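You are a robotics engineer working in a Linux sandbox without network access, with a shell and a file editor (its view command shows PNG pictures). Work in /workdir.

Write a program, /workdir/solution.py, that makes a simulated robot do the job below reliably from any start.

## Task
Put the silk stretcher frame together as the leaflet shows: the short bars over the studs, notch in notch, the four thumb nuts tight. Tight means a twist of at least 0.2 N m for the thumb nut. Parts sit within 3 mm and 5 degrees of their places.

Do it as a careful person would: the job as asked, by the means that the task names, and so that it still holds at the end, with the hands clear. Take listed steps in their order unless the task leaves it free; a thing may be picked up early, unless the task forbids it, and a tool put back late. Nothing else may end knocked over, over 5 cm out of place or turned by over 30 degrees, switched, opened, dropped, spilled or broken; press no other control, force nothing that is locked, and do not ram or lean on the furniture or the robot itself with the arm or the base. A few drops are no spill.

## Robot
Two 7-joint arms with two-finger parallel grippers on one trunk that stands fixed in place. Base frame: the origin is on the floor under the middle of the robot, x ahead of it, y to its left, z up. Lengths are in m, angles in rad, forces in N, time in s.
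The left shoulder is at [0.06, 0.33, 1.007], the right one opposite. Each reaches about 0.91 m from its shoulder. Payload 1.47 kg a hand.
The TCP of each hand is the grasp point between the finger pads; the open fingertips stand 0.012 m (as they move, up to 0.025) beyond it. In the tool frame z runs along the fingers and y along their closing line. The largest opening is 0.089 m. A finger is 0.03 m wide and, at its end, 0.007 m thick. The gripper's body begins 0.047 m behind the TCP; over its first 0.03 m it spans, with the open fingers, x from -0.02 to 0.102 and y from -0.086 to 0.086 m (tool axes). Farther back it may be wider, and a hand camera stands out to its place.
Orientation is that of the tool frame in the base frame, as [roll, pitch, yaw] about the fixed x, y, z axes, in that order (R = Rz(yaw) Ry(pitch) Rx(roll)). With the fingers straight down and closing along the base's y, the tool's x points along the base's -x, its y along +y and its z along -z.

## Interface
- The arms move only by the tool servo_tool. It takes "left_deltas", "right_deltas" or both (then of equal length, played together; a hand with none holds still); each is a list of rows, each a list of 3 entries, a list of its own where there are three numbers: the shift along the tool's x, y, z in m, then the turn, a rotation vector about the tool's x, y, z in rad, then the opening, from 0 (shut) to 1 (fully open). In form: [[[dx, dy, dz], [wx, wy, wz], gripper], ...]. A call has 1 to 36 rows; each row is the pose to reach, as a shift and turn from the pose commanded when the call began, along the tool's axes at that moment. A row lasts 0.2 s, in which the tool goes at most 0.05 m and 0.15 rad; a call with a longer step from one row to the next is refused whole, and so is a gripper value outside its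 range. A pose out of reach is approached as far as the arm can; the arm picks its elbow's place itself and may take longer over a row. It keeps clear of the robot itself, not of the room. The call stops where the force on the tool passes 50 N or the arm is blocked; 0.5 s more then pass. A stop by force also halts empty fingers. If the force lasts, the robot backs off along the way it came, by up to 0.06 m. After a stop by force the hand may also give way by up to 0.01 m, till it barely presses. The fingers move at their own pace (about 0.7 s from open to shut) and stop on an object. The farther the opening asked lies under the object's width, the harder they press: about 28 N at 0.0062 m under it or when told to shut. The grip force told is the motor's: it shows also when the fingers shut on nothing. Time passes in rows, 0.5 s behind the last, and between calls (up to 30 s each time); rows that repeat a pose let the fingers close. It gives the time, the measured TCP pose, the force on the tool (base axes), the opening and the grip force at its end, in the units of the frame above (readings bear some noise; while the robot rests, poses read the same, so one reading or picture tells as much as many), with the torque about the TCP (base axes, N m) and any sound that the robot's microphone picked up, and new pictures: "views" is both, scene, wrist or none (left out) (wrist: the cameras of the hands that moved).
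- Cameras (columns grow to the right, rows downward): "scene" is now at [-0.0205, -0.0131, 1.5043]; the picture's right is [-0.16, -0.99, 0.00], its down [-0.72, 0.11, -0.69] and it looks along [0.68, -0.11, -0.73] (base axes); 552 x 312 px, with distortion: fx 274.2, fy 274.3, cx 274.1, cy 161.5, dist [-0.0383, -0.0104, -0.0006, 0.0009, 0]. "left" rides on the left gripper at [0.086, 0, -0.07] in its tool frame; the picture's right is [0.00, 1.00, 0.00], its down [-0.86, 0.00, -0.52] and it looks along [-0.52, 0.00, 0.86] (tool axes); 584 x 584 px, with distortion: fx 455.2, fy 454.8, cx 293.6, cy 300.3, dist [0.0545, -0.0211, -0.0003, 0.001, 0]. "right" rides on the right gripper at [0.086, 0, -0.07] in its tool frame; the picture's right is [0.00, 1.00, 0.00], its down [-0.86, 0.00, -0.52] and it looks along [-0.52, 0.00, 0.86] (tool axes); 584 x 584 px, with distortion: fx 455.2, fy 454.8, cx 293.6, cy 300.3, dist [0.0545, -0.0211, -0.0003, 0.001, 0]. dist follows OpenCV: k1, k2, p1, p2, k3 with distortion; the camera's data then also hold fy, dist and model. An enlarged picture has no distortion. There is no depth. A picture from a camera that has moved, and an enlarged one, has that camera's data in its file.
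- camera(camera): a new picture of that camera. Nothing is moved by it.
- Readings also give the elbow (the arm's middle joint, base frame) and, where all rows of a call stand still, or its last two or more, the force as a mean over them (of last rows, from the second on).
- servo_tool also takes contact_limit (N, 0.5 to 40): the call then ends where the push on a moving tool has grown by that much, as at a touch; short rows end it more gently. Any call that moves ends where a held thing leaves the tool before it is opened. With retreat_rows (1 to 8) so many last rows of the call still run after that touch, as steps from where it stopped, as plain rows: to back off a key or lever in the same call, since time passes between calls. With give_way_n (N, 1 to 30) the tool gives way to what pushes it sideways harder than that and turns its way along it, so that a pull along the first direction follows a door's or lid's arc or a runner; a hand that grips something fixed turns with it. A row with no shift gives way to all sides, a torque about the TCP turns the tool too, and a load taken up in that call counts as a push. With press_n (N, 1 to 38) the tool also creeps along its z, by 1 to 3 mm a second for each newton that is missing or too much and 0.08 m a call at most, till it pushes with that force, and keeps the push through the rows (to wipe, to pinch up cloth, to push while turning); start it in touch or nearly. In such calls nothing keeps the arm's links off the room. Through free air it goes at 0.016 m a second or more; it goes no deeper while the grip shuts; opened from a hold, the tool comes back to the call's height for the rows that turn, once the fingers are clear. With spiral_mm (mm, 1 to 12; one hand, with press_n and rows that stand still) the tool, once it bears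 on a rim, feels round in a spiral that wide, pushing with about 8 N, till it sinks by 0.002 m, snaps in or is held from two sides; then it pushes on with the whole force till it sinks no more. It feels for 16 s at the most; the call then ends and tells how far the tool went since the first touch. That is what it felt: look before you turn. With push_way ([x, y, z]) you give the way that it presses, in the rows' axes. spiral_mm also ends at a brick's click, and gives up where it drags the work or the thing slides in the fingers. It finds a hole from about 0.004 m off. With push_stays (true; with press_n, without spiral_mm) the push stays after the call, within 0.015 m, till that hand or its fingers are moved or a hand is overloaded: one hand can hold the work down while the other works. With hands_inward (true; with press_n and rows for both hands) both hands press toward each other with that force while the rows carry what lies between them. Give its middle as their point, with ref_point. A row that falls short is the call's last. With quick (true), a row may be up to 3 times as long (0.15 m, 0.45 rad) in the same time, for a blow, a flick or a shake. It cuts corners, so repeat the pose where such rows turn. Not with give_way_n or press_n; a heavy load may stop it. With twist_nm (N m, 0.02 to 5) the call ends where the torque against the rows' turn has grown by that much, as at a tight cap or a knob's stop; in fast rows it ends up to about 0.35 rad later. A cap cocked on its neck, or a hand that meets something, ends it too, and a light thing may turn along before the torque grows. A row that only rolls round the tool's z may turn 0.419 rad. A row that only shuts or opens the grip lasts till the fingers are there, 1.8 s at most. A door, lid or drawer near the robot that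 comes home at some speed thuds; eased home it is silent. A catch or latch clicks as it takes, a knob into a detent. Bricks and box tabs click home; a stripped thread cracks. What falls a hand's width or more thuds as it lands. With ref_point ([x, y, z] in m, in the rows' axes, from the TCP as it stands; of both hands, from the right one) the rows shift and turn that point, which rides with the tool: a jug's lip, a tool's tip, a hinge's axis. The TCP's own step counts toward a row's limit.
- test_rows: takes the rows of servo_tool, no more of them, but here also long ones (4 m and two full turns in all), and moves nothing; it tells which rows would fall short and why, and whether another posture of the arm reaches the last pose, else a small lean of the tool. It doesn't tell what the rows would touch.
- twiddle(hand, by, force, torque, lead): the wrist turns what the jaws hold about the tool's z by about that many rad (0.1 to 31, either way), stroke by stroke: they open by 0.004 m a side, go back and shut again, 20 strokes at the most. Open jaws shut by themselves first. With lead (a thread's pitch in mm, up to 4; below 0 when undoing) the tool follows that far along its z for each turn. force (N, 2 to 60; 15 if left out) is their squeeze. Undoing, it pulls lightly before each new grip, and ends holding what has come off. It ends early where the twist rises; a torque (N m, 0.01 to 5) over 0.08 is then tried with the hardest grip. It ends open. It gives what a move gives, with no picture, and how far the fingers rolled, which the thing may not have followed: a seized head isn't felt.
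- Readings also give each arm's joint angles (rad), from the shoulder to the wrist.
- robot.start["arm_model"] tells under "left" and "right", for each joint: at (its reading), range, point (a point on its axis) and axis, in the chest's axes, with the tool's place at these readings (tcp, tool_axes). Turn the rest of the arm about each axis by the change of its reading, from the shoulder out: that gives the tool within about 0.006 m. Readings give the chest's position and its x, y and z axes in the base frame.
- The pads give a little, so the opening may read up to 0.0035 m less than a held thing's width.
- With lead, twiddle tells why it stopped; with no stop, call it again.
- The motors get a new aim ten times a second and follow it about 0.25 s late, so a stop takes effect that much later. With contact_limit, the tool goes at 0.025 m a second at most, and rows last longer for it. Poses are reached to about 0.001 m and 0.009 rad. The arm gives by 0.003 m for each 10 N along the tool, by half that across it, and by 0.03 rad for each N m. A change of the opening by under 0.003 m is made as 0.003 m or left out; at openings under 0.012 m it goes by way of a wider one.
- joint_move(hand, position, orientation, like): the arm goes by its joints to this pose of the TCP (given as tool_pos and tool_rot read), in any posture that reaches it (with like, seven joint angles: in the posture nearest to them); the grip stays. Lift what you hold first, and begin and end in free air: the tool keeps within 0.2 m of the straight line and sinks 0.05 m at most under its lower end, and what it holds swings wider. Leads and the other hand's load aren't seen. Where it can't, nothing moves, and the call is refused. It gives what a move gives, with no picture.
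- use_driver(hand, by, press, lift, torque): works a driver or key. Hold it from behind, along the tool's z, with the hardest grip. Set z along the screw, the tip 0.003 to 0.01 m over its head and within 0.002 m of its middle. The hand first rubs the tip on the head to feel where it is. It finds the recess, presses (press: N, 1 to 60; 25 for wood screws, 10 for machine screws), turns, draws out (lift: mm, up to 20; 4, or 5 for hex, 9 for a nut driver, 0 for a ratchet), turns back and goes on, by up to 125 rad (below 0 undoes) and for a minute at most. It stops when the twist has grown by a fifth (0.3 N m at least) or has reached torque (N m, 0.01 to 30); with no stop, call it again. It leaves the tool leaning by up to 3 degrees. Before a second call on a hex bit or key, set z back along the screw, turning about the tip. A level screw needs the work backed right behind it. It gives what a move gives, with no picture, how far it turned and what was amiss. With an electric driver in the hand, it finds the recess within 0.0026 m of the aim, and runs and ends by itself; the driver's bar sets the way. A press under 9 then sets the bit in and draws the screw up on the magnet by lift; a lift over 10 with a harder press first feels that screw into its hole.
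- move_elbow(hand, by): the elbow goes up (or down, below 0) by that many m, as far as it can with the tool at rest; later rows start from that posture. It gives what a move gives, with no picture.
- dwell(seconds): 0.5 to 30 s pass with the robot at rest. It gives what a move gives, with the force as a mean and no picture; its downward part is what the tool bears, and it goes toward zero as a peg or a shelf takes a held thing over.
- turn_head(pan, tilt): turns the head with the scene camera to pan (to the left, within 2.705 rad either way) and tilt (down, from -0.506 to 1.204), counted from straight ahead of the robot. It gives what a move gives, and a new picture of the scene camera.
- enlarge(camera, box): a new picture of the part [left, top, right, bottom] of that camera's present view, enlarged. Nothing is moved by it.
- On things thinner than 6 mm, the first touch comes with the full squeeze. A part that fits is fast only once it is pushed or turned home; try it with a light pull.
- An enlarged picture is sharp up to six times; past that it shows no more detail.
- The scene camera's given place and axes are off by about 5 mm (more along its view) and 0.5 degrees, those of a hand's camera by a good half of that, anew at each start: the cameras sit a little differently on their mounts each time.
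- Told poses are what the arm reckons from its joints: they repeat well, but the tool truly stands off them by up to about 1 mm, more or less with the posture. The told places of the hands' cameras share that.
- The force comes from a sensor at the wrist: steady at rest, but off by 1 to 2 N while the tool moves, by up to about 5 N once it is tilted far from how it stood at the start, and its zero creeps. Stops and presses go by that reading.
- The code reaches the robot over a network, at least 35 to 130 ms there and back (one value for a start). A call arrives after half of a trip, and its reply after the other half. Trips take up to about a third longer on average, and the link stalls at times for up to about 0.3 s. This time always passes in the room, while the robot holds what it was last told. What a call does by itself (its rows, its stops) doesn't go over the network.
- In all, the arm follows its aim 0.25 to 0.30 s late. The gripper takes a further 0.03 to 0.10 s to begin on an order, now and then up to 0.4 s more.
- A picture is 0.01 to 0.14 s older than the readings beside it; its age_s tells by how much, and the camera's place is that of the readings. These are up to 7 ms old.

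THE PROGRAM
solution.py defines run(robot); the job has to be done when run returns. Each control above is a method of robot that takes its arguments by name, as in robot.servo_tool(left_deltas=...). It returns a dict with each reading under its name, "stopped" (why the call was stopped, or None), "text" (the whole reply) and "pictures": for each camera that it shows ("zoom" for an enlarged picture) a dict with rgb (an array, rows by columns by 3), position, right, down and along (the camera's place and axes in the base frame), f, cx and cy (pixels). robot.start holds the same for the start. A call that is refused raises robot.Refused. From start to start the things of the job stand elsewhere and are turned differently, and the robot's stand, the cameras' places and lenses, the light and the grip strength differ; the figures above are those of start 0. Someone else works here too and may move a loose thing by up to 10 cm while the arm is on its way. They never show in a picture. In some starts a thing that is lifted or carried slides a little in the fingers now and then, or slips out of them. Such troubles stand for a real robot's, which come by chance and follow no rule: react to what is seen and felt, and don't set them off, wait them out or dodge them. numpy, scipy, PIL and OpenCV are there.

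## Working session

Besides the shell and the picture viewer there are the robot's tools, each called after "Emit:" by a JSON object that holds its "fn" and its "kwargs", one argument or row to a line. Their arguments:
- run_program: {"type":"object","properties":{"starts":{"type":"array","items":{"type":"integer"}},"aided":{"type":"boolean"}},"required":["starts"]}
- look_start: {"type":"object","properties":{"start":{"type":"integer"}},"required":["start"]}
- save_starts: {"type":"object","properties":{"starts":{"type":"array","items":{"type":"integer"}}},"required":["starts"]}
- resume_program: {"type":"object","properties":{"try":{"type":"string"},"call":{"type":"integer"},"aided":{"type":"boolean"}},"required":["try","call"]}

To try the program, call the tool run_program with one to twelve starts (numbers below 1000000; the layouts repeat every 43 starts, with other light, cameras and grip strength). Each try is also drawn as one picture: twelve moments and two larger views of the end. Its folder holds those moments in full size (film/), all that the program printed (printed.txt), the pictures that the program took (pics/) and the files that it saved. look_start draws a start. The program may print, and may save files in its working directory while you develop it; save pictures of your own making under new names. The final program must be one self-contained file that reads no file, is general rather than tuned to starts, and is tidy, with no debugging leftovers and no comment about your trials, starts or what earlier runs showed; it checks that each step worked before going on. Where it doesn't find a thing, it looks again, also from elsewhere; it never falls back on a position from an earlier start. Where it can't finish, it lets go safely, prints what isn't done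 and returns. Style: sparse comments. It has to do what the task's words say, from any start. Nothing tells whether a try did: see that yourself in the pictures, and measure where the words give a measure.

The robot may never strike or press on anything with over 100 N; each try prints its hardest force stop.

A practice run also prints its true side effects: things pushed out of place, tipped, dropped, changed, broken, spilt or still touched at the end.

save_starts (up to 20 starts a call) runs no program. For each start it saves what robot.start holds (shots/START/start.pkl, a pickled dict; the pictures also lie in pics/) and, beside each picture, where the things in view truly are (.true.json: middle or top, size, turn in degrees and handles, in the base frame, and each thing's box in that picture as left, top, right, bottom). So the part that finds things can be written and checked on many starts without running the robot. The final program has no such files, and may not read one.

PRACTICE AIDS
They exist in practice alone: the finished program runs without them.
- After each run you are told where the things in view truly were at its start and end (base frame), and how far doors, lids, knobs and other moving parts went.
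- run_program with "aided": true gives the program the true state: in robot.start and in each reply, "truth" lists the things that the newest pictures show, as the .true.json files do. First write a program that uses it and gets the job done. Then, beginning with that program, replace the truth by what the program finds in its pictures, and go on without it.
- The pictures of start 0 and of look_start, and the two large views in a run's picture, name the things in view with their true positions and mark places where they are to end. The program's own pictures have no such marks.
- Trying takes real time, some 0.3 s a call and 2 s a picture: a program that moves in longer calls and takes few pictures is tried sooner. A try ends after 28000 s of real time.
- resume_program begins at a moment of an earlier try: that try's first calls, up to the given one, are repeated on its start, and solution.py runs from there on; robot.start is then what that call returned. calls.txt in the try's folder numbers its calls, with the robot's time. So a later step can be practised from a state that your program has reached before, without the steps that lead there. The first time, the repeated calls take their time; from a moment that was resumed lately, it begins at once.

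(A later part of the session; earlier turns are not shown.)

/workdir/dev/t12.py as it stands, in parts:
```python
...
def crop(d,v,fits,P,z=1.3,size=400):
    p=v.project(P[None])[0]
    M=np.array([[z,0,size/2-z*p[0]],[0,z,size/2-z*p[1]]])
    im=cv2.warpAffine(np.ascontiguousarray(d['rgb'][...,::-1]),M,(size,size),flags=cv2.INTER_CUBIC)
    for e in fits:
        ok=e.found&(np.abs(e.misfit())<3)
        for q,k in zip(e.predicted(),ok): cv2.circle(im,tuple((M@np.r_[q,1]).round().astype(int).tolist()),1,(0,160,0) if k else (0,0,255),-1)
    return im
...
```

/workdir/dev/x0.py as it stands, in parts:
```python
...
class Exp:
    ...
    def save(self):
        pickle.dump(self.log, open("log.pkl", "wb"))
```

```bash
cd /workdir && sed -n 1,330p src/b_vision.py
```

```text
X, Y, Z, YAW, PITCH, ROLL = range(6)
LIGHT, BRASS, WARM, WOOD = range(4)


class Part:
    def __init__(self, kind, pos, yaw=0.0, pitch=0.0, roll=0.0):
        self.kind, self.state = kind, np.array([*pos, yaw, pitch, roll], float)

    pos = property(lambda self: self.state[:3])
    yaw = property(lambda self: self.state[YAW])
    pitch = property(lambda self: self.state[PITCH])
    roll = property(lambda self: self.state[ROLL])
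    tilt = property(lambda self: np.arccos(self.axes()[2, 2]))
    middle = property(lambda self: self.point(0.0, 0.0, 0.01 if self.kind == "nut" else 0.009))

    def copy(self):
        return Part(self.kind, self.pos, *self.state[YAW:])

    def axes(self):
        (c, cp, cr), (s, sp, sr) = np.cos(self.state[YAW:]), np.sin(self.state[YAW:])
        return np.array([[c * cp, -s, c * sp], [s * cp, c, s * sp], [-sp, 0.0, cp]]) @ [[1, 0, 0], [0, cr, -sr], [0, sr, cr]]

    def point(self, along, across=0.0, up=0.0):
        return self.pos + self.axes() @ [along, across, up]

    def heights(self):
        """Its lowest and its highest point, studs aside."""
        along, across, up = self.axes()[2]
        if self.kind == "nut":
            levels, radii = np.array([0.0, COLLAR_HEIGHT, HEIGHT["nut"]]), np.array([COLLAR_RADIUS, NUT_RADIUS, NUT_RADIUS])
            spread = radii * np.hypot(along, across)
        else:
            levels, spread = np.array([0.0, HEIGHT[self.kind]]), abs(along) * HALF_LENGTH[self.kind] + abs(across) * HALF_WIDTH
        return self.pos[2] + (up * levels - spread).min(), self.pos[2] + (up * levels + spread).max()

    def is_perched(self):
        """Whether it lies on something other than the bench; a bar that is not upright counts as well."""
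        low, high = self.heights()
        return low > 0.005 if self.kind == "nut" else high > HEIGHT[self.kind] + 0.006 or abs(self.roll) > 0.15

    def put(self, middle, yaw, pitch, roll=0.0):
        self.state[YAW:] = yaw, pitch, roll
        self.state[:3] += middle - self.middle
        return self

    def rest_at(self, point, level=0.0):
        """Moves it, turned as it is, over the point, so that it rests on this level."""
        self.state[:3] += np.array([*point[:2], level]) - [*self.middle[:2], self.heights()[0]]
        return self

    def square_to(self, yaw):
        """Turns it as fingers do that close across this yaw."""
        if self.kind == "nut":
            up = self.axes()[:, 2]
            return self.put(self.middle, yaw, np.arctan2(up @ heading(yaw), up[2]))
        way, face = np.sign(np.cos(self.yaw - yaw)), round(self.roll / (np.pi / 2)) * np.pi / 2
        return self.put(self.middle, yaw + wrap(self.yaw - yaw, np.pi), way * self.pitch, way * face)

    def settle(self):
        """Rounds a freely fitted pose to lying on a face, where it nearly does. A nut's pitch ends at or below 0."""
        if self.kind == "nut":
            up, face = self.axes()[:, 2], round(self.tilt / (np.pi / 2)) * np.pi / 2
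            self.put(self.middle, np.arctan2(-up[1], -up[0]), -(face if abs(self.tilt - face) < 0.2 else self.tilt))
        elif not self.is_perched():
            self.put(self.middle, self.yaw, 0.0)
        return self if self.is_perched() else self.rest_at(self.middle)

    def distance(self, points):
        """Signed distance of points from the footprint, seen from above."""
        local = (np.asarray(points)[..., :2] - self.middle[:2]) @ rot_z(self.yaw)[:2, :2]
        if self.kind == "nut":
            return np.linalg.norm(local, axis=-1) - HALF_LENGTH["nut"]
        over = np.abs(local) - [HALF_LENGTH[self.kind], HALF_WIDTH]
        return np.linalg.norm(np.maximum(over, 0), axis=-1) + np.minimum(over.max(-1), 0)

    def joints(self):
        """Where a bar's two studs or holes are, at its foot."""
        return np.array([self.point(way * JOINT_AT[self.kind]) for way in (1, -1)])

    def rim(self):
        """Points that cover the footprint's outline."""
        if self.kind == "nut":
            local = ring(HALF_LENGTH["nut"], 12)[:, :2]
        else:
            half = HALF_LENGTH[self.kind]
            local = np.array(list(itertools.product(np.arange(-half, half + 1e-6, 0.01), (-HALF_WIDTH, 0, HALF_WIDTH))))
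        return self.middle[:2] + local @ rot_z(self.yaw)[:2, :2].T


def ring(radius, count):
    angle = np.arange(count) * 2 * np.pi / count
    return radius * np.c_[np.cos(angle), np.sin(angle), np.zeros(count)]


class View:
    """A picture with its camera. `mount` holds corrections to its place (3) and axes (3), and the bench height."""

    def __init__(self, picture, mount):
        self.told_eye = np.array(picture["position"], float)
        self.told_axes = Rotation.from_matrix(np.column_stack([picture[k] for k in ("right", "down", "along")])).as_matrix()
        self.focal = np.array([picture["f"], picture.get("fy", picture["f"])])
        self.centre = np.array([picture["cx"], picture["cy"]])
        self.dist = np.array(picture.get("dist", np.zeros(5)), float)
        self.mount = mount
        rgb = cv2.GaussianBlur(np.asarray(picture["rgb"], np.float32), (0, 0), 0.7)
        red, green, blue = np.moveaxis(rgb, -1, 0)
        brown = (red > 1.08 * green) & (green > 1.05 * blue) & (green > 50) & (green < 1.75 * blue)
        if brown.mean() > 0.02:
            rgb *= BOARD_COLOUR / np.median(rgb[brown & (green <= np.percentile(green[brown], 80))], axis=0)
        red, green, blue = np.moveaxis(rgb, -1, 0)
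        warm = 600 * (red - blue) / (red + green + blue + 30)
        self.layers = np.dstack([(red + green) / 2, 1.5 * (green - blue), warm, np.minimum(warm, 60)])
        black = ((rgb.max(-1) < 95) & (red - blue < 16)).astype(np.uint8)
        labels, _ = ndimage.label(cv2.morphologyEx(black, cv2.MORPH_OPEN, np.ones((5, 5))))
        fingers = np.isin(labels, np.setdiff1d(labels[-1], [0]))
        self.clear = 1 - cv2.dilate(fingers.astype(np.float32), np.ones((11, 11)))

    def camera(self):
        eye = self.told_eye + self.told_axes @ self.mount[:3] - self.mount[6] * UP
        return eye, self.told_axes @ turn(self.mount[3:6])

    def project(self, points):
        eye, axes = self.camera()
        local = (points - eye) @ axes
        depth = np.maximum(local[..., 2], 1e-3)
        x, y = local[..., 0] / depth, local[..., 1] / depth
        k1, k2, p1, p2, k3 = self.dist
        r2 = np.minimum(x * x + y * y, 2.0)
        gain = 1 + r2 * (k1 + r2 * (k2 + r2 * k3))
        bent = np.stack([x * gain + 2 * p1 * x * y + p2 * (r2 + 2 * x * x),
                         y * gain + p1 * (r2 + 2 * y * y) + 2 * p2 * x * y], -1)
        return bent * self.focal + self.centre

    def sees(self, points, others=()):
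        """Which points lie in the picture, behind neither a finger nor one of the other parts."""
        seen = sample(self.clear, self.project(points)) > 0.99
        for other in others:
            top = other.heights()[1]
            for level in (top, top - 0.007, top - 0.014):
                seen &= (points[..., 2] > level + 0.003) | (other.distance(self.at_level(points, level)) > 0.002)
        return seen

    def sees_ends(self, bar):
        reach = HALF_LENGTH[bar.kind] + 0.006
        return self.sees(np.array([bar.point(way * reach, 0.0, HEIGHT[bar.kind]) for way in (1, -1)]))

    def at_level(self, points, level):
        """Where the lines of sight through the points meet this level."""
        eye = self.camera()[0]
        return eye + (points - eye) * (level - eye[2]) / (points[..., 2:] - eye[2])


def sample(image, pixels):
    """Bilinear samples at an array of (column, row); zero outside the image."""
    flat = np.clip(pixels, -10, 1e4).astype(np.float32).reshape(-1, pixels.shape[-2], 2)
    return cv2.remap(image, flat, None, cv2.INTER_LINEAR).reshape(pixels.shape[:-1] + image.shape[2:])


def edge_rows(points, darker, group, layers=(LIGHT, WOOD), tangent=None, slack=0.0):
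    """Rows of: a point on an edge, the way from bright to dark, the tangent, its slack, the layers that show it, its group."""
    darker = np.broadcast_to(darker, points.shape)
    tangent = np.cross(UP, darker) if tangent is None else np.broadcast_to(tangent, points.shape)
    return np.c_[points, darker, tangent, np.broadcast_to(slack, len(points)), np.tile([*layers, group], (len(points), 1))]


def flank_outline(kind, sign):
    """Edge rows of a bar's side face, the lower edge first. Groups: two long edges, two ends, two notches."""
    top, across = HEIGHT[kind], sign * (HALF_WIDTH - EDGE_ROUNDING)
    xs = np.arange(0.004 - HALF_LENGTH[kind], HALF_LENGTH[kind] - 0.002, 0.003)
    outside = np.abs(np.abs(xs) - JOINT_AT[kind]) - HALF_NOTCH
    for group, way in enumerate((-1, 1)):
        cut = (outside < 0) & ((kind == "long") == (way > 0))
        points = np.c_[xs, np.full(len(xs), across), np.where(cut, top / 2, group * top)]
        rows = edge_rows(points, way * UP, group, tangent=heading(0.0))
        rows[cut, -1] = 4 + (xs[cut] < 0)
        yield rows[np.abs(outside) > 0.002]
        notch_foot = top / 2 * (kind == "long")
        for x, darker, low, high in ((HALF_LENGTH[kind], 1, 0.0, top), (JOINT_AT[kind] - HALF_NOTCH, 1, notch_foot, notch_foot + top / 2),
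                                     (JOINT_AT[kind] + HALF_NOTCH, -1, notch_foot, notch_foot + top / 2)):
            wall = np.linspace([way * x, across, low + 0.0015], [way * x, across, high - 0.0015], 8)
            yield edge_rows(wall, way * darker * heading(0.0), 2 + group, tangent=UP)


def bar_outline(kind, eye, up):
    """Edge rows of a bar's lit faces, in its own frame, as are `eye` and `up`. Groups: two sides, two ends, two joints."""
    def line(start, end, darker, group, count):
        points = np.linspace([*start, top], [*end, top], count)
        # Of a side face that looks narrow, the upper or the lower edge may show.
        strip = (eye - points) @ darker * top / max(eye[2], 0.03)
        is_narrow = (strip > 0) & (strip < 0.02 * np.linalg.norm(eye - points, axis=1))
        points[is_narrow, 2] = top / 2
        return edge_rows(points, darker, group, slack=is_narrow * strip / 2)

    if abs(up[1]) > 0.85:
        yield from flank_outline(kind, np.sign(up[1]))
        return
    top, half = HEIGHT[kind], HALF_WIDTH - EDGE_ROUNDING
    for group, sign in enumerate((1, -1)):
        ahead, aside = np.array([sign, 0, 0]), np.array([0, sign, 0])
        end = sign * (HALF_LENGTH[kind] - EDGE_ROUNDING)
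        if up @ aside > 0.12 and eye @ aside > half:
            lower = next(flank_outline(kind, sign))
            lower[:, -1] = group
            yield lower
        else:
            yield line((-0.096, sign * half), (0.096, sign * half), aside, group, 49)
        yield line((end, -0.011), (end, 0.011), ahead, 2 + group, 12)
        if kind == "short":
            yield edge_rows(ring(HOLE_RADIUS, 20) + [sign * HOLE_AT, 0, top], -ring(1, 20), 4 + group, (LIGHT, LIGHT))
            continue
        for way in (1, -1):
            wall = sign * (STUD_AT - way * (HALF_NOTCH + EDGE_ROUNDING))
            yield edge_rows(np.linspace([wall, -0.011, top], [wall, 0.011, top], 8), way * ahead, 2 + group)
            yield line((sign * 0.133, way * half), (sign * 0.147, way * half), way * aside * sign, 2 + group, 6)
        foot = STUD_AT * ahead
        away = np.arctan2(*(foot - eye)[1::-1])
        for flank in (heading(away + np.pi / 2), heading(away - np.pi / 2)):
            shank = foot + STUD_RADIUS * flank + np.outer(np.linspace(0.021, 0.026, 5), UP)
            yield edge_rows(shank, -flank, 4 + group, (WARM, LIGHT), UP + heading(away))
        cap = np.array([heading(away + angle) for angle in np.linspace(-1.1, 1.1, 9)])
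        yield edge_rows(foot + STUD_RADIUS * cap + (STUD_TOP - 0.001) * UP, -cap, 4 + group, (WARM, LIGHT))


def nut_outline(eye, tilt):
    """Edge rows of a nut seen from `eye`, in the nut's frame. Groups: rim, bore, collar."""
    def silhouette(points, tangent, outward, group):
        """Those of the points that the nut's other step neither hides nor backs."""
        radius, low, high = steps[not group]
        ahead = (np.linspace(low, high, 8)[:, None, None] - points[:, 2:]) / (sight[2] + 1e-9)
        bare = apart(points + ahead * sight, (0, 0)).min(0) > radius + 0.0008
        normal = np.cross(np.broadcast_to(tangent, points.shape), sight)
        normal *= np.sign((normal * outward).sum(1, keepdims=True)) / (np.linalg.norm(normal, axis=1, keepdims=True) + 1e-9)
        return edge_rows(points, normal, group, (BRASS, BRASS), tangent)[bare]

    top, radial = HEIGHT["nut"], ring(1, 48)
    steps = (NUT_RADIUS, COLLAR_HEIGHT, top), (COLLAR_RADIUS, 0.0, COLLAR_HEIGHT - 0.001)
    sight = (eye - top / 2 * UP) / np.linalg.norm(eye - top / 2 * UP)
    near = radial @ sight > 0
    if abs(sight[2]) > 0.3:
        bore = ring(NUT_BORE, 20) + top * UP if sight[2] > 0 else ring(COLLAR_BORE, 20) + 0.0007 * UP
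        yield edge_rows(bore, -ring(1, 20), 1, (BRASS, LIGHT))
    if tilt < 0.3:
        yield edge_rows(NUT_RADIUS * radial + top * UP, radial, 0, (BRASS, LIGHT))
    elif tilt > np.pi - 0.3:
        yield edge_rows(NUT_RADIUS * radial + COLLAR_HEIGHT * UP, radial, 0, (BRASS, LIGHT))
        yield edge_rows(COLLAR_RADIUS * radial, radial, 2, (BRASS, LIGHT))[radial @ sight > 0.12]
    else:
        for radius, level, facing, group in ((NUT_RADIUS, top, 1, 0), (NUT_RADIUS, COLLAR_HEIGHT, -1, 0), (COLLAR_RADIUS, 0.0, -1, 2)):
            outer = radial[near != (facing * sight[2] > 0)]
            yield silhouette(radius * outer + level * UP, np.cross(UP, outer), outer + facing * UP, group)
        for way in (1, -1):
            flank = heading(np.arctan2(sight[1], sight[0]) + way * np.pi / 2)
            yield silhouette(NUT_RADIUS * flank + np.outer(np.linspace(0.006, 0.014, 5), UP), UP, flank, 0)


class Edges:
    """The visible edge points of a part in one view, and where the picture shows them."""

    def __init__(self, part, view, others=()):
        self.part, self.view = part, view
        axes = part.axes()
        eye = (view.camera()[0] - part.pos) @ axes
        rows = np.vstack(list(nut_outline(eye, part.tilt) if part.kind == "nut" else bar_outline(part.kind, eye, axes[2])))
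        rows = rows[view.sees(part.pos + rows[:, :3] @ axes.T, others)]
        self.local, self.layers, self.group = rows[:, :3], rows[:, 10:12].astype(int), rows[:, 12].astype(int)
        points = part.pos + self.local @ axes.T
        self.pixels = view.project(points)
        darker, tangent = (view.project(points + 1e-4 * rows[:, k:k + 3] @ axes.T) - self.pixels for k in (3, 6))
        normal = tangent[:, ::-1] * [1, -1] / (np.linalg.norm(tangent, axis=1, keepdims=True) + 1e-12)
        self.scale = np.abs((darker * normal).sum(1)) / 1e-4 + 1e-6
        self.normal = normal * np.sign((darker * normal).sum(1))[:, None]
        self.found = self.in_view = np.zeros(len(rows), bool)
        self.sigma, self.slack = np.hypot(0.35, 0.00012 * self.scale), rows[:, 9] * self.scale

    def predicted(self):
        return self.view.project(self.part.pos + self.local @ self.part.axes().T)

    def drop(self, pixels, reach):
        """How much darker it gets across the edge at `pixels` (..., point, 2), over `reach` pixels each way."""
        gap = self.normal * reach[:, None]
        fall = sample(self.view.layers, pixels - gap) - sample(self.view.layers, pixels + gap)
        index = np.arange(len(self.local))
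        fall = np.maximum(fall[..., index, self.layers[:, 0]], fall[..., index, self.layers[:, 1]])
        return fall * (sample(self.view.clear, pixels) > 0.99)

    def snap(self, span):
        """Moves each point to the strongest edge within `span` metres."""
        if not len(self.local):
            return self
        steps = np.linspace(-1, 1, 25)
        reach = np.maximum(span * self.scale, 2.0) + self.slack
        offsets = steps[:, None] * reach
        window = self.pixels + offsets[..., None] * self.normal
        fall = self.drop(window, np.clip(0.0004 * self.scale, 1.0, 2.0))
        best = np.argmax(fall * (1 - 0.3 * steps[:, None] ** 2), axis=0)
        index = np.arange(len(best))
        peak = fall[best, index]
        weight = np.maximum(fall - 0.6 * peak, 0) * (np.abs(offsets - offsets[best, index]) < 2.5)
        shift = (weight * offsets).sum(0) / (weight.sum(0) + 1e-9)
        self.pixels = self.pixels + self.normal * (shift - np.clip(shift, -self.slack, self.slack))[:, None]
        self.found = (peak > 7) & (best > 0) & (best < len(steps) - 1)
        self.in_view = self.found | (sample(self.view.clear, window) > 0.99).all(axis=0)
        return self

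    def misfit(self):
        return ((self.predicted() - self.pixels) * self.normal).sum(1) / self.sigma

    def support(self, *groups):
        """Share of the visible points (of these groups) that the picture bears out; None if too few are in view."""
        chosen = self.in_view & np.isin(self.group, groups or self.group)
        if chosen.sum() < 8:
            return None
        return float((self.found & (np.abs(self.misfit()) < 3.0))[chosen].mean())


def adjust(matches, knobs, rounds=4):
    """Robust least squares. A knob is ([(array, index), ...], spread of its prior)."""
    def shift(slots, amount):
        for array, index in slots:
            array[index] += amount

    def residuals():
        return np.concatenate([m.misfit()[m.found] for m in matches])

    prior = np.array([spread for _, spread in knobs]) ** -2.0
    moved = np.zeros(len(knobs))
    for _ in range(rounds):
        base = residuals()
        if len(base) < 6:
```

```bash
cd /workdir && sed -n 330,655p src/b_vision.py; cat dev/t24.py dev/t22.py dev/ed.py
```

```text
        if len(base) < 6:
            return
        columns = []
        for slots, _ in knobs:
            shift(slots, 1e-5)
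            columns.append((residuals() - base) / 1e-5)
            shift(slots, -1e-5)
        slope = np.array(columns)
        weight = 1 / (1 + (base / max(1.5, 1.5 * np.median(np.abs(base)))) ** 2)
        step = -np.linalg.solve((slope * weight) @ slope.T + np.diag(prior), (slope * weight) @ base + prior * moved)
        moved += step
        for (slots, _), amount in zip(knobs, step):
            shift(slots, amount)


def search(part, view, others, along, across, swing=0.0):
    """Moves the part to the best of a grid of poses, up to so far along it, across it and round."""
    edges = Edges(part, view, others)
    if len(edges.local) < 12:
        return
    moves = np.zeros((3, 6))
    moves[:2, :3], moves[2, YAW] = rot_z(part.yaw).T[:2], 1.0
    slopes = []
    for move in moves:
        part.state += 1e-5 * move
        slopes.append((edges.predicted() - edges.pixels) / 1e-5)
        part.state -= 1e-5 * move
    grid = np.array(list(itertools.product(*[np.arange(-round(half / step), round(half / step) + 1) * step
                                             for half, step in ((along, 0.0012), (across, 0.0012), (swing, 0.012))])))
    fall = edges.drop(edges.pixels + np.tensordot(grid, np.array(slopes), 1), np.maximum(0.0011 * edges.scale, 1.3) + edges.slack)
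    part.state += grid[np.argmax(np.clip(fall, -10, 45) @ np.where(edges.group < 2, 1.0, 2.0))] @ moves


def locate(guess, view, reach=0.006, others=(), free=()):
    """Fits a part near `guess` to a view. Gives its Edges, whose part holds the fitted pose."""
    part = guess.copy()
    is_bar = part.kind != "nut"
    if reach:
        search(part, view, others, reach, reach, min(6 * reach, 0.06) * is_bar)
    knobs = [([(part.state, index)], 0.003 if index <= Z else 0.03) for index in (X, Y, *((YAW,) if is_bar else ()), *free)]
    for span in (0.002, 0.0012, 0.0008):
        edges = Edges(part, view, others).snap(span)
        adjust([edges], knobs, 2)
    if is_bar and edges.found[edges.group >= 2].sum() < 6:
        along = part.axes()[:, 0]
        part.state[:3] -= (part.pos - guess.pos) @ along * along
    return edges


class Grid:
    """The bench seen from above: rows run along x, columns along y."""
    STEP = 0.002
    xs, ys = np.arange(0.2, 0.9, STEP), np.arange(-0.75, 0.7, STEP)
    points = np.stack(np.meshgrid(xs, ys, indexing="ij"), -1)

    @classmethod
    def lookup(cls, field, points):
        cells = (np.asarray(points)[..., :2] - cls.points[0, 0]) / cls.STEP
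        return ndimage.map_coordinates(field, np.moveaxis(cells, -1, 0), order=1, mode="nearest")

    @classmethod
    def depth(cls, mask):
        """How far each cell lies inside the mask (below 0: outside)."""
        return (ndimage.distance_transform_edt(mask) - ndimage.distance_transform_edt(~mask)) * cls.STEP

    @classmethod
    def flatten(cls, view, level):
        """The view's layers on the plane at `level`, and how sharply each cell is seen (0 where it is not)."""
        points = np.dstack([cls.points, np.full(cls.points.shape[:2], level)])
        pixels = view.project(points)
        eye = view.camera()[0]
        sharpness = (eye[2] - level) / np.linalg.norm(points - eye, axis=-1) ** 3
        return sample(view.layers, pixels), sharpness * (sample(view.clear, pixels) > 0.99)

    @classmethod
    def mosaic(cls, views, level):
        layers, sharpness = zip(*[cls.flatten(view, level) for view in views])
        best = np.argmax(sharpness, axis=0)
        merged = np.take_along_axis(np.array(layers), best[None, ..., None], 0)[0]
        return merged * (np.max(sharpness, axis=0) > 0)[..., None]


class Board:
    """The bare brown strip of the bench that the parts lie on."""

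    def __init__(self, views):
        votes = np.zeros((2,) + Grid.points.shape[:2])
        for view in views:
            layers, sharpness = Grid.flatten(view, 0.0)
            votes += [sharpness * (layers[..., WARM] > 60) * (layers[..., LIGHT] > 40), sharpness]
        labels, count = ndimage.label(ndimage.binary_opening(votes[0] > 0.4 * votes[1], iterations=3))
        if not count:
            raise Setback("the bench is not in view")
        mask = ndimage.binary_fill_holes(labels == 1 + np.argmax(np.bincount(labels.ravel())[1:]))
        self.front = np.median(Grid.xs[np.argmax(mask, 0)[mask.any(0)]])
        right = np.percentile(Grid.ys[np.argmax(mask, 1)[mask.any(1)]], 30)
        behind = ~mask & (Grid.points[..., 0] > self.front + 0.2) & (Grid.points[..., 1] > right + 0.04)
        self.inside, self.free = Grid.depth(mask), -Grid.depth(behind)

    def margin(self, points):
        return Grid.lookup(self.inside, points).min(-1)

    def room(self, points):
        """Distance of the points from whatever stands behind the strip; the leaflet there leans back."""
        return Grid.lookup(self.free, points - points[..., 2:] * [0.3, 0.0, 0.0]).min(-1)


def peaks(score, floor, apart, limit):
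    top = (score == ndimage.maximum_filter(score, apart)) & (score > floor)
    cells = np.argwhere(top)
    return cells[np.argsort(-score[top])[:limit]]


def bar_candidates(views, near, level):
    """Places and directions in which a bright ridge of a bar's width runs for 0.2 m."""
    layers = Grid.mosaic(views, level)
    light = np.where(layers[..., WARM] > 30, layers[..., LIGHT], BOARD_COLOUR[:2].mean())
    rows, columns = light.shape
    size = int(np.hypot(rows, columns)) + 1
    best, best_yaw = np.zeros_like(light), np.zeros_like(light)
    for degrees in range(0, 180, 3):
        warp = cv2.getRotationMatrix2D((columns / 2, rows / 2), degrees, 1.0)
        warp[:, 2] += [(size - columns) / 2, (size - rows) / 2]
        turned = cv2.warpAffine(light, warp, (size, size))
        inner = np.minimum(*(np.roll(cv2.blur(turned, (3, 5)), k, 0) for k in (3, -3)))
        outer = np.maximum(*(np.roll(cv2.blur(turned, (3, 3)), k, 0) for k in (10, -10)))
        ridge = np.clip(inner - outer, 0, 35)
        beyond = cv2.blur(ridge, (9, 1))
        score = cv2.blur(ridge, (99, 1)) - 0.1 * (np.roll(beyond, 56, 1) + np.roll(beyond, -56, 1))
        score = cv2.warpAffine(score, warp, (columns, rows), flags=cv2.INTER_LINEAR | cv2.WARP_INVERSE_MAP)
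        best_yaw[score > best] = np.pi / 2 - np.radians(degrees)
        best = np.maximum(best, score)
    return [(np.array([*Grid.points[i, j], 0.0]), best_yaw[i, j]) for i, j in peaks(best * near, 14, 13, 14)]


def ring_mean(image, inner, outer):
    radius = np.hypot(*np.mgrid[-11:12, -11:12]) * Grid.STEP
    band = (radius >= inner) & (radius < outer)
    return cv2.filter2D(np.ascontiguousarray(image), -1, band / band.sum())


def disc_candidates(view, near):
    """Places of a yellow or glaring disc with a darker bore."""
    layers, sharpness = Grid.flatten(view, HEIGHT["nut"])
    score = np.max([ring_mean(image, 0.005, 0.012) - np.maximum(ring_mean(image, 0.015, 0.021), ring_mean(image, 0, 0.0025))
                    for image in (layers[..., BRASS], layers[..., LIGHT])], axis=0)
    return [[*Grid.points[i, j], 0.0] for i, j in peaks(score * near * (sharpness > 0), 18, 9, 14)]


def brassiness(view, level):
    """How deep the yellow is within a nut's size of each place: about 0.75 for brass, under 0.5 for wood."""
    layers, sharpness = Grid.flatten(view, level)
    return ring_mean(layers[..., BRASS] / (layers[..., LIGHT] + 20) * (sharpness > 0), 0.003, 0.013)


def credibility(edges):
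    """0 to 1: how well the fit shows a part of just this kind."""
    seen = [share for share in map(edges.support, range(6)) if share is not None]
    least, usual = (2, 2) if edges.part.kind == "nut" else (3, 6)
    if len(seen) < least:
        return 0.0
    return float(np.mean(seen) * min(1.0, 0.3 + 1.5 * min(seen)) * min(1.0, len(seen) / usual) ** 0.25)


def borne_out(edges):
    """Whether an expected part is there, judged by what is in view of it."""
    outline, details = ((0,), (1, 2)) if edges.part.kind == "nut" else ((0, 1), (2, 3, 4, 5))
    shares = (edges.support(*outline), 0.45), (edges.support(*details), 0.35)
    verdicts = [share > floor for share, floor in shares if share is not None]
    return bool(verdicts) and all(verdicts)


def most_telling(part, views, others=()):
    return sorted(views, key=lambda view: -np.sqrt(Edges(part, view, others).scale).sum())[:2]


def best_fit(guess, views, reach, others=(), free=()):
    return max((locate(guess, view, reach, others, free) for view in most_telling(guess, views, others)), key=credibility)


def fit_freely(part, views, others=()):
    """Fits the whole pose of a part to several views at once. Gives how credible it is in each."""
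    turns = (PITCH, ROLL) if part.kind == "nut" else (YAW, PITCH, ROLL)
    knobs = [([(part.state, index)], 0.005 if index <= Z else 0.1) for index in (X, Y, Z, *turns)]
    for span in (0.003, 0.002, 0.0012, 0.0008):
        matches = [Edges(part, view, others).snap(span) for view in views]
        adjust(matches, knobs, 2)
    return [credibility(edges) for edges in matches]


def credible(fits):
    """The fits that show a part, the best first."""
    return sorted((edges for edges in fits if credibility(edges) > 0.72), key=lambda edges: -credibility(edges) - 1e-5 * edges.scale.mean())


def flat_bar_fits(views, board):
    return credible([best_fit(Part(kind, pos, yaw), views, 0.006, (), (Z, PITCH))
                     for pos, yaw in bar_candidates(views, board.inside > -0.02, HEIGHT["long"]) for kind in BARS])


def upright_nut_fits(views, board):
    return credible([locate(Part("nut", pos), view, 0.003) for view in views for pos in disc_candidates(view, board.inside > -0.006)])


def admit(parts, part):
    """Adds the part to the list, unless it is there already or its kind is complete."""
    def coincides(other):
        if "nut" in (part.kind, other.kind):
            return part.kind == other.kind and apart(part.middle, other.middle) < 0.014
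        return other.distance(part.pos) < 0.004 and abs(wrap(part.yaw - other.yaw, np.pi)) < 0.3 and abs(part.pos[2] - other.pos[2]) < 0.012

    if lacks(parts, part.kind) and not any(map(coincides, parts)):
        parts.append(part)


def lacks(parts, *kinds):
    return any(sum(part.kind == kind for part in parts) < COUNT[kind] for kind in kinds)


def flat_parts(views, board):
    """The parts that lie upright on the bench; this much can be told before the cameras are calibrated."""
    parts = []
    for edges in flat_bar_fits(views, board) + upright_nut_fits(views, board):
        admit(parts, locate(Part(edges.part.kind, edges.part.pos * [1, 1, 0], edges.part.yaw), edges.view, 0.004).part)
    return parts


def still_there(part, views, others):
    edges = best_fit(part, views, 0.008, others)
    if borne_out(edges) and credibility(edges) > 0.6:
        part.state[:] = edges.part.state
        return True
    return False


def bar_hints(views, board, parts):
    """Rough poses that may show a bar other than the known ones, the likeliest first."""
    hints = []
    for pos, yaw in bar_candidates(views, board.inside > -0.02, 0.024):
        spine = pos + np.outer(np.linspace(-0.09, 0.09, 19), heading(yaw))
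        covered = [bar.distance(spine) < 0.006 for bar in parts + hints if bar.kind in BARS]
        if np.mean(np.any(covered, axis=0)) < 0.6:
            hints.append(Part("short", pos, yaw))
    return hints


def bar_guesses(hint, view, parts):
    """Poses of the missing bars that would show in the view as the hint does, flat ones first."""
    lifts = (0.0, 0.012, 0.024, 0.036)
    attitudes = [*itertools.product((0.0, 0.28, -0.28), lifts, lifts), *itertools.product((np.pi / 2, -np.pi / 2), lifts[:2], lifts[:2])]
    for (roll, *rises), kind in itertools.product(attitudes, [kind for kind in BARS if lacks(parts, kind)]):
        top = Part(kind, np.zeros(3), roll=roll).rest_at(np.zeros(3)).heights()[1]
        one, other = (view.at_level(hint.point(way * HALF_LENGTH[kind], 0.0, 0.024), rise + top) for way, rise in zip((1, -1), rises))
        pitch = np.arctan2(rises[1] - rises[0], 2 * HALF_LENGTH[kind])
        bar = Part(kind, np.zeros(3), np.arctan2(*(one - other)[1::-1]), pitch, roll).rest_at((one + other) / 2, min(rises))
        search(bar, view, parts, 0.0, 0.009, 0.07)
        search(bar, view, parts, 0.04, 0.0)
        yield bar


def nut_hints(views, board, parts):
    """Rough places that may show a nut other than the known ones, the likeliest first."""
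    clues = [(credibility(edges), edges.part.middle, edges.view) for edges in upright_nut_fits(views, board)]
    for view in views:
        brass = brassiness(view, 0.012) * (board.inside > -0.025)
        clues += [(brass[i, j], np.array([*Grid.points[i, j], 0.012]), view) for i, j in peaks(brass, 0.48, 9, 6)]
    hints = []
    for _, point, view in sorted(clues, key=lambda clue: -clue[0]):
        is_known = any(apart(view.at_level(point, nut.middle[2]), nut.middle) < 0.016 for nut in parts if nut.kind == "nut")
        if not is_known and all(apart(point, hint.pos) > 0.02 for hint in hints):
            hints.append(Part("nut", point * [1, 1, 0]))
    return hints


def nut_guesses(hint, views, parts):
    """Poses of a nut on the yellowest spot near the hint, at several heights and lying in any way."""
    attitudes = [(0.0, 0.0), (0.0, -np.pi), *itertools.product(np.arange(12) * np.pi / 6, (-0.8, -np.pi / 2, -2.35))]
    near = apart(Grid.points, hint.middle) < 0.03
    for nut in (part for part in parts if part.kind == "nut"):
        near &= apart(Grid.points, nut.middle) > 0.02
    for level in (0.0, 0.012, 0.024):
        brass, view = max(((brassiness(view, level + 0.011) * near, view) for view in views), key=lambda pair: pair[0].max())
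        spot = Grid.points[np.unravel_index(np.argmax(brass), brass.shape)] if brass.max() > 0.48 else hint.middle
        for yaw, pitch in attitudes:
            nut = Part("nut", np.zeros(3), yaw, pitch).rest_at(spot, level)
            search(nut, view, parts, 0.006, 0.006)
            yield nut


def make_out(hint, views, parts):
    """The part that close views show near the hint, however it lies; None if there is none."""
    if hint.kind == "nut":
        guesses = nut_guesses(hint, views, parts)
    else:
        view = most_telling(hint, views)[0]
        ridges = [Part("short", *ridge) for ridge in bar_candidates([view], hint.distance(Grid.points) < 0.01, 0.024)]
        alike = [ridge for ridge in ridges if abs(wrap(ridge.yaw - hint.yaw, np.pi)) < 0.2]
        guesses = bar_guesses((alike + [hint])[0], view, parts)
    best, best_score = None, 0.55
    for part in guesses:
        score = np.mean(fit_freely(part, views, parts))
        if score > best_score and part.heights()[0] > -0.004:
            best, best_score = part, score
    note("made out", best and best.kind, best and best.state * 1e3, best and best.tilt, best_score)  # DEV
    return best and best.settle()


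def calibrate(parts, views):
    """Fits the views' common mount together with the parts. Gives the matches that it rests on."""
    mount = views[0].mount
    matches, knobs = [], [([(mount, index)], spread) for index, spread in enumerate([0.004] * 3 + [0.01] * 3 + [0.02])]
    for part in parts:
        fits = [locate(part, view, 0.012, without(parts, part), (Z, PITCH)) for view in views]
        fits = [edges for edges in fits if credibility(edges) > 0.55]
        if fits:
            part.state[[X, Y]] = np.mean([edges.part.pos[:2] for edges in fits], axis=0)
            for edges in fits:
                edges.part = part
            matches += fits
            knobs += [([(part.state, index)], spread) for index, spread in ((X, 0.02), (Y, 0.02), (YAW, 0.1))]
    if matches:
        adjust(matches, knobs, 8)
        for span in (0.0012, 0.0008):
            matches = [Edges(edges.part, edges.view).snap(span) for edges in matches]
            adjust(matches, knobs, 3)
    return matches
import sys, pickle, glob, numpy as np, cv2
sys.path.insert(0,'dev')
import final_c as S
np.set_printoptions(precision=2, suppress=True, linewidth=200)
def load(run, n):
    d=pickle.load(open(f'runs/{run}/v{n:03d}.pkl','rb')); d['rgb']=cv2.imread(f'runs/{run}/v{n:03d}.png')[...,::-1]
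    v=S.View(d,d['mount'].copy()); parts=[S.Part(k,s[:3],*s[3:]) for k,s in d['parts']]
    return d,v,parts
def shares(e): return "/".join("-" if s is None else f"{s:.2f}" for s in map(e.support, range(6)))
if __name__=='__main__':
    run='053_start7050'
    for n in (28,29,31,32,34,35,155,156):
        d,v,parts=load(run,n)
        print(n,d['arm'],d['pos']*1e3,'f',d['f'],d.get('fy'),d['dist'],d.get('age_s'))
        for p in parts:
            if p.kind!='long': continue
            e=S.locate(p,v,0.007)
            if not S.borne_out(e): continue
            q=e.part.copy(); S.fit_freely(q,[v]) 
            e2=S.Edges(q,v).snap(0.0008)
            print('   flat',e.part.state*1e3,shares(e),' free',q.state*1e3,shares(e2))
import numpy as np
ends = {
7011: ([(485,-118),(356,-118)], [(421,-3),(420,-233)], [(485,-3),(356,-3),(355,-233),(485,-233)]),
7014: ([(535,-181),(405,-181)], [(470,-66),(470,-295)], [(405,-66),(535,-296),(535,-66),(406,-296)]),
7017: ([(533,-199),(404,-199)], [(468,-84),(468,-314)], [(404,-314),(404,-84),(533,-84),(533,-314)]),
7019: ([(357,-119),(487,-122)], [(424,-5),(421,-235)], [(489,-7),(359,-4),(486,-237),(355,-234)]),
7021: ([(356,222),(486,221)], [(422,336),(419,106)], [(357,337),(354,107),(487,336),(484,106)]),
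7024: ([(636,-39),(506,-37)], [(572,77),(569,-153)], [(638,76),(635,-154),(504,-152),(507,78)]),
7027: ([(502,-20),(632,-21)], [(568,95),(567,-135)], [(502,95),(632,-136),(633,94),(501,-135)]),
7030: ([(582,-53),(452,-51)], [(514,-167),(519,63)], [(449,-166),(579,-168),(584,62),(454,64)]),
7033: ([(576,69),(445,68)], [(510,184),(511,-46)], [(446,-47),(576,-46),(575,184),(444,183)]),
7036: ([(494,-90),(624,-92)], [(560,24),(558,-206)], [(494,25),(493,-205),(625,23),(623,-207)]),
7039: ([(483,-162),(354,-160)], [(417,-276),(420,-46)], [(356,-45),(482,-277),(485,-47),(351,-275)]),
7050: ([(486,151),(356,152)], [(422,266),(420,37)], [(486,266),(485,36),(357,267),(354,37)]),
}
ideal = np.array([(-65,0),(65,0),(0,115),(0,-115),(65,115),(65,-115),(-65,115),(-65,-115)], float)
for s, (l, sh, n) in ends.items():
    l, sh, n = (np.array(a, float) for a in (l, sh, n))
    worst = 0
    for bar in l:
        mine = n[np.argsort(abs(n[:, 0] - bar[0]))[:2]]
        mine = mine[np.argsort(mine[:, 1])]
        v = (mine[1] - mine[0]) / np.linalg.norm(mine[1] - mine[0])
        R = np.array([[v[1], -v[0]], v])
        local = (np.vstack([l, sh, n]) - bar) @ R.T
        local[:, 0] -= 65 * np.sign(local[:, 0].mean())
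        worst = max(worst, np.linalg.norm(local[:, None] - ideal, axis=-1).min(1).max())
    print(s, f"worst offset from an ideal frame on either long bar: {worst:.1f} mm")
def sub(path,old,new):
    s=open(path).read(); assert s.count(old)==1,(path,old,s.count(old)); open(path,'w').write(s.replace(old,new))
H,V,A,P,J,Z=('src/a_head.py','src/b_vision.py','src/c_arm.py','src/d_plan.py','src/e_job.py','src/z_dev.py')
def cut(path,a,b,new):
    s=open(path).read(); i=s.index(a); j=s.index(b,i); open(path,'w').write(s[:i]+new+s[j:])
```

```bash
cd /workdir && ls runs | grep '^056' && python - <<'E'
from PIL import Image, ImageDraw
import glob
fs=sorted(glob.glob('runs/056_start*/film.png'))
W,H=640,360
m=Image.new('RGB',(W*3,H*4))
for i,f in enumerate(fs):
    im=Image.open(f).crop((0,620,640,980)); ImageDraw.Draw(im).text((5,345),f.split('/')[1],fill='red'); m.paste(im,((i%3)*W,(i//3)*H))
m.save('dev/m056.png')
E
grep -n "made out\|setback\|Setback\|take\|closed\|examine\|pic" runs/058_start8032/notes.txt | sed -n 1,400p | awk 'NR>=60 && NR<=170' | cut -c1-200
```

```text
056_start8000
056_start8003
056_start8007
056_start8010
056_start8014
056_start8017
056_start8021
056_start8025
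056_start8028
056_start8032
056_start8035
056_start8039
146: 314.3 c177 pic v044
148: 321.0 c181 pic v045
154: 332.4 c189 pic v046
157: 332.4 c189 take right nut [ 765.98 -526.86    0.  ] -> [ 633. -480.    0.] cost 7.9 shift 0 lean 0.65 space 0.289
158: 338.8 c191 pic v047
160: 344.3 c194 closed right nut w 0.0 20.8 [ 0.09 -0.79  2.5 ] [-0.25  0.83 -0.38  1.1   0.98  1.22 -1.63]
163: 355.4 c199 pic v048
164: 357.8 c201 pic v049
165: 368.0 c204 pic v050
166: 370.4 c206 pic v051
167: 375.5 c208 pic v052
168: 377.8 c210 pic v053
169: 377.8 c210 made out nut [  772.08  -534.84    10.15  4712.39 -1372.69    74.26] 1.3732404584464315 0.8996212121212122
173: 377.8 c210 take right nut [ 772.1  -535.03   13.2 ] -> [ 588.  -445.    13.2] cost 43.9 shift 0 lean 0.65 space 0.292
174: 388.1 c212 pic v054
178: 398.3 c217 pic v055
179: 400.7 c219 pic v056
180: 410.9 c222 pic v057
181: 413.3 c224 pic v058
182: 418.3 c226 pic v059
183: 420.7 c228 pic v060
184: 420.7 c228 made out nut [ 768.83 -529.63    0.23 3665.19 -516.31  107.36] 0.526362716328211 0.6209375
188: 420.7 c228 take right nut [ 768.83 -529.63    4.02] -> [ 588.   -440.02    4.02] cost 39.7 shift 0 lean 0.65 space 0.294
189: 431.1 c230 pic v061
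193: 441.4 c235 pic v062
194: 443.8 c237 pic v063
195: 454.0 c240 pic v064
196: 456.4 c242 pic v065
197: 461.6 c244 pic v066
198: 463.8 c246 pic v067
199: 463.8 c246 made out nut [  761.95  -515.35    10.37  2094.4  -1155.3    194.34] 1.163587102683321 0.7809343434343434
203: 463.8 c246 take right nut [ 761.95 -515.35   10.14] -> [ 588.   -442.27    6.16] cost 44.5 shift 0 lean 0.65 space 0.287
204: 475.5 c248 pic v068
208: 485.1 c252 pic v069
209: 487.4 c254 pic v070
210: 496.9 c257 pic v071
211: 499.2 c259 pic v072
212: 510.3 c262 pic v073
213: 512.5 c264 pic v074
214: 512.5 c264 made out None None None 0.55
216: 523.6 c267 pic v075
217: 526.1 c269 pic v076
218: 538.0 c273 pic v077
219: 546.0 c276 pic v078
220: 548.4 c278 pic v079
221: 561.2 c282 pic v080
222: 565.5 c284 pic v081
223: 568.5 c286 pic v082
224: 568.5 c286 made out nut [ 772.03 -524.6     0.36    0.     -0.37   29.48] 0.0294860574939609 0.9196428571428572
228: 568.5 c286 take right nut [ 772.03 -524.89    0.  ] -> [ 633. -480.    0.] cost 9.2 shift 0 lean 0.65 space 0.293
229: 580.9 c289 pic v083
232: 586.1 c292 closed right nut w 0.0 22.4 [-0.27 -0.82  0.27] [-0.21  0.87 -0.46  1.06  1.04  1.25 -1.63]
235: 602.4 c298 pic v084
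236: 604.8 c300 pic v085
238: 616.4 c304 pic v086
239: 618.7 c306 pic v087
240: 623.5 c308 pic v088
241: 625.7 c310 pic v089
242: 625.7 c310 made out nut [ 780.16 -522.53   -0.1  3665.19 -439.49   42.86] 0.4414409580312073 0.7497162022703818
246: 625.7 c310 take right nut [ 780.16 -522.53    3.42] -> [ 588.   -439.27    3.42] cost 44.7 shift 0 lean 0.65 space 0.297
247: 636.5 c312 pic v090
249: 641.5 c315 closed right nut w 25.3 28.0 [ 0.27 -0.69  1.09] [-0.14  0.81 -0.45  1.2   1.04  1.07 -1.52]
252: 662.4 c325 pic v091
253: 664.5 c327 pic v092
254: 664.5 c327 made out nut [ 588.25 -431.57    0.28    0.     -3.16    2.93] 0.0043104978499914955 1.0
255: 664.5 c327 take right nut [ 588.22 -431.6     0.  ] -> [455.2    2.42  23.5 ] cost 0.0 shift 0 lean 0.0 space 0.146
256: 673.1 c329 pic v093
258: 678.1 c332 closed right nut w 26.9 27.9 [-0.04 -0.12  0.3 ] [ 0.15  0.27 -0.38  1.83  0.11  1.06 -0.  ]
259: 678.1 c333 pic v094
261: 685.4 c336 pic v095
266: 696.8 c344 pic v096
269: 700.1 c346 pic v097
279: 702.6 c348 pic v098
281: 708.5 c351 closed right short w 28.0 27.7 [0.67 0.64 0.11] [ 0.62  0.05 -0.41  2.1   0.03  0.99  0.17]
282: 715.8 c357 pic v099
292: 718.3 c359 pic v100
294: 723.3 c362 closed right short w 28.0 27.4 [0.36 0.24 0.01] [ 0.63  0.05 -0.41  2.1   0.02  0.99  0.22]
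295: 727.4 c364 pic v101
296: 733.8 c367 pic v102
306: 811.7 c389 pic v103
308: 819.2 c392 pic v104
309: 825.6 c395 pic v105
319: 899.4 c411 pic v106
321: 908.9 c417 pic v107
323: 914.3 c420 closed left short w 28.0 28.2 [ 0.49  0.05 -0.21] [ 0.61  0.34  0.    1.71 -0.    1.09  0.61]
324: 917.6 c422 pic v108
325: 924.0 c425 pic v109
335:1025.1 c473 pic v110
337:1032.1 c476 pic v111
338:1038.7 c479 pic v112
349:1153.2 c541 pic v113
351:1165.5 c547 pic v114
361:1171.4 c549 pic v115
362:1173.8 c551 pic v116
365:1191.5 c558 pic v117
366:1193.8 c560 pic v118
```

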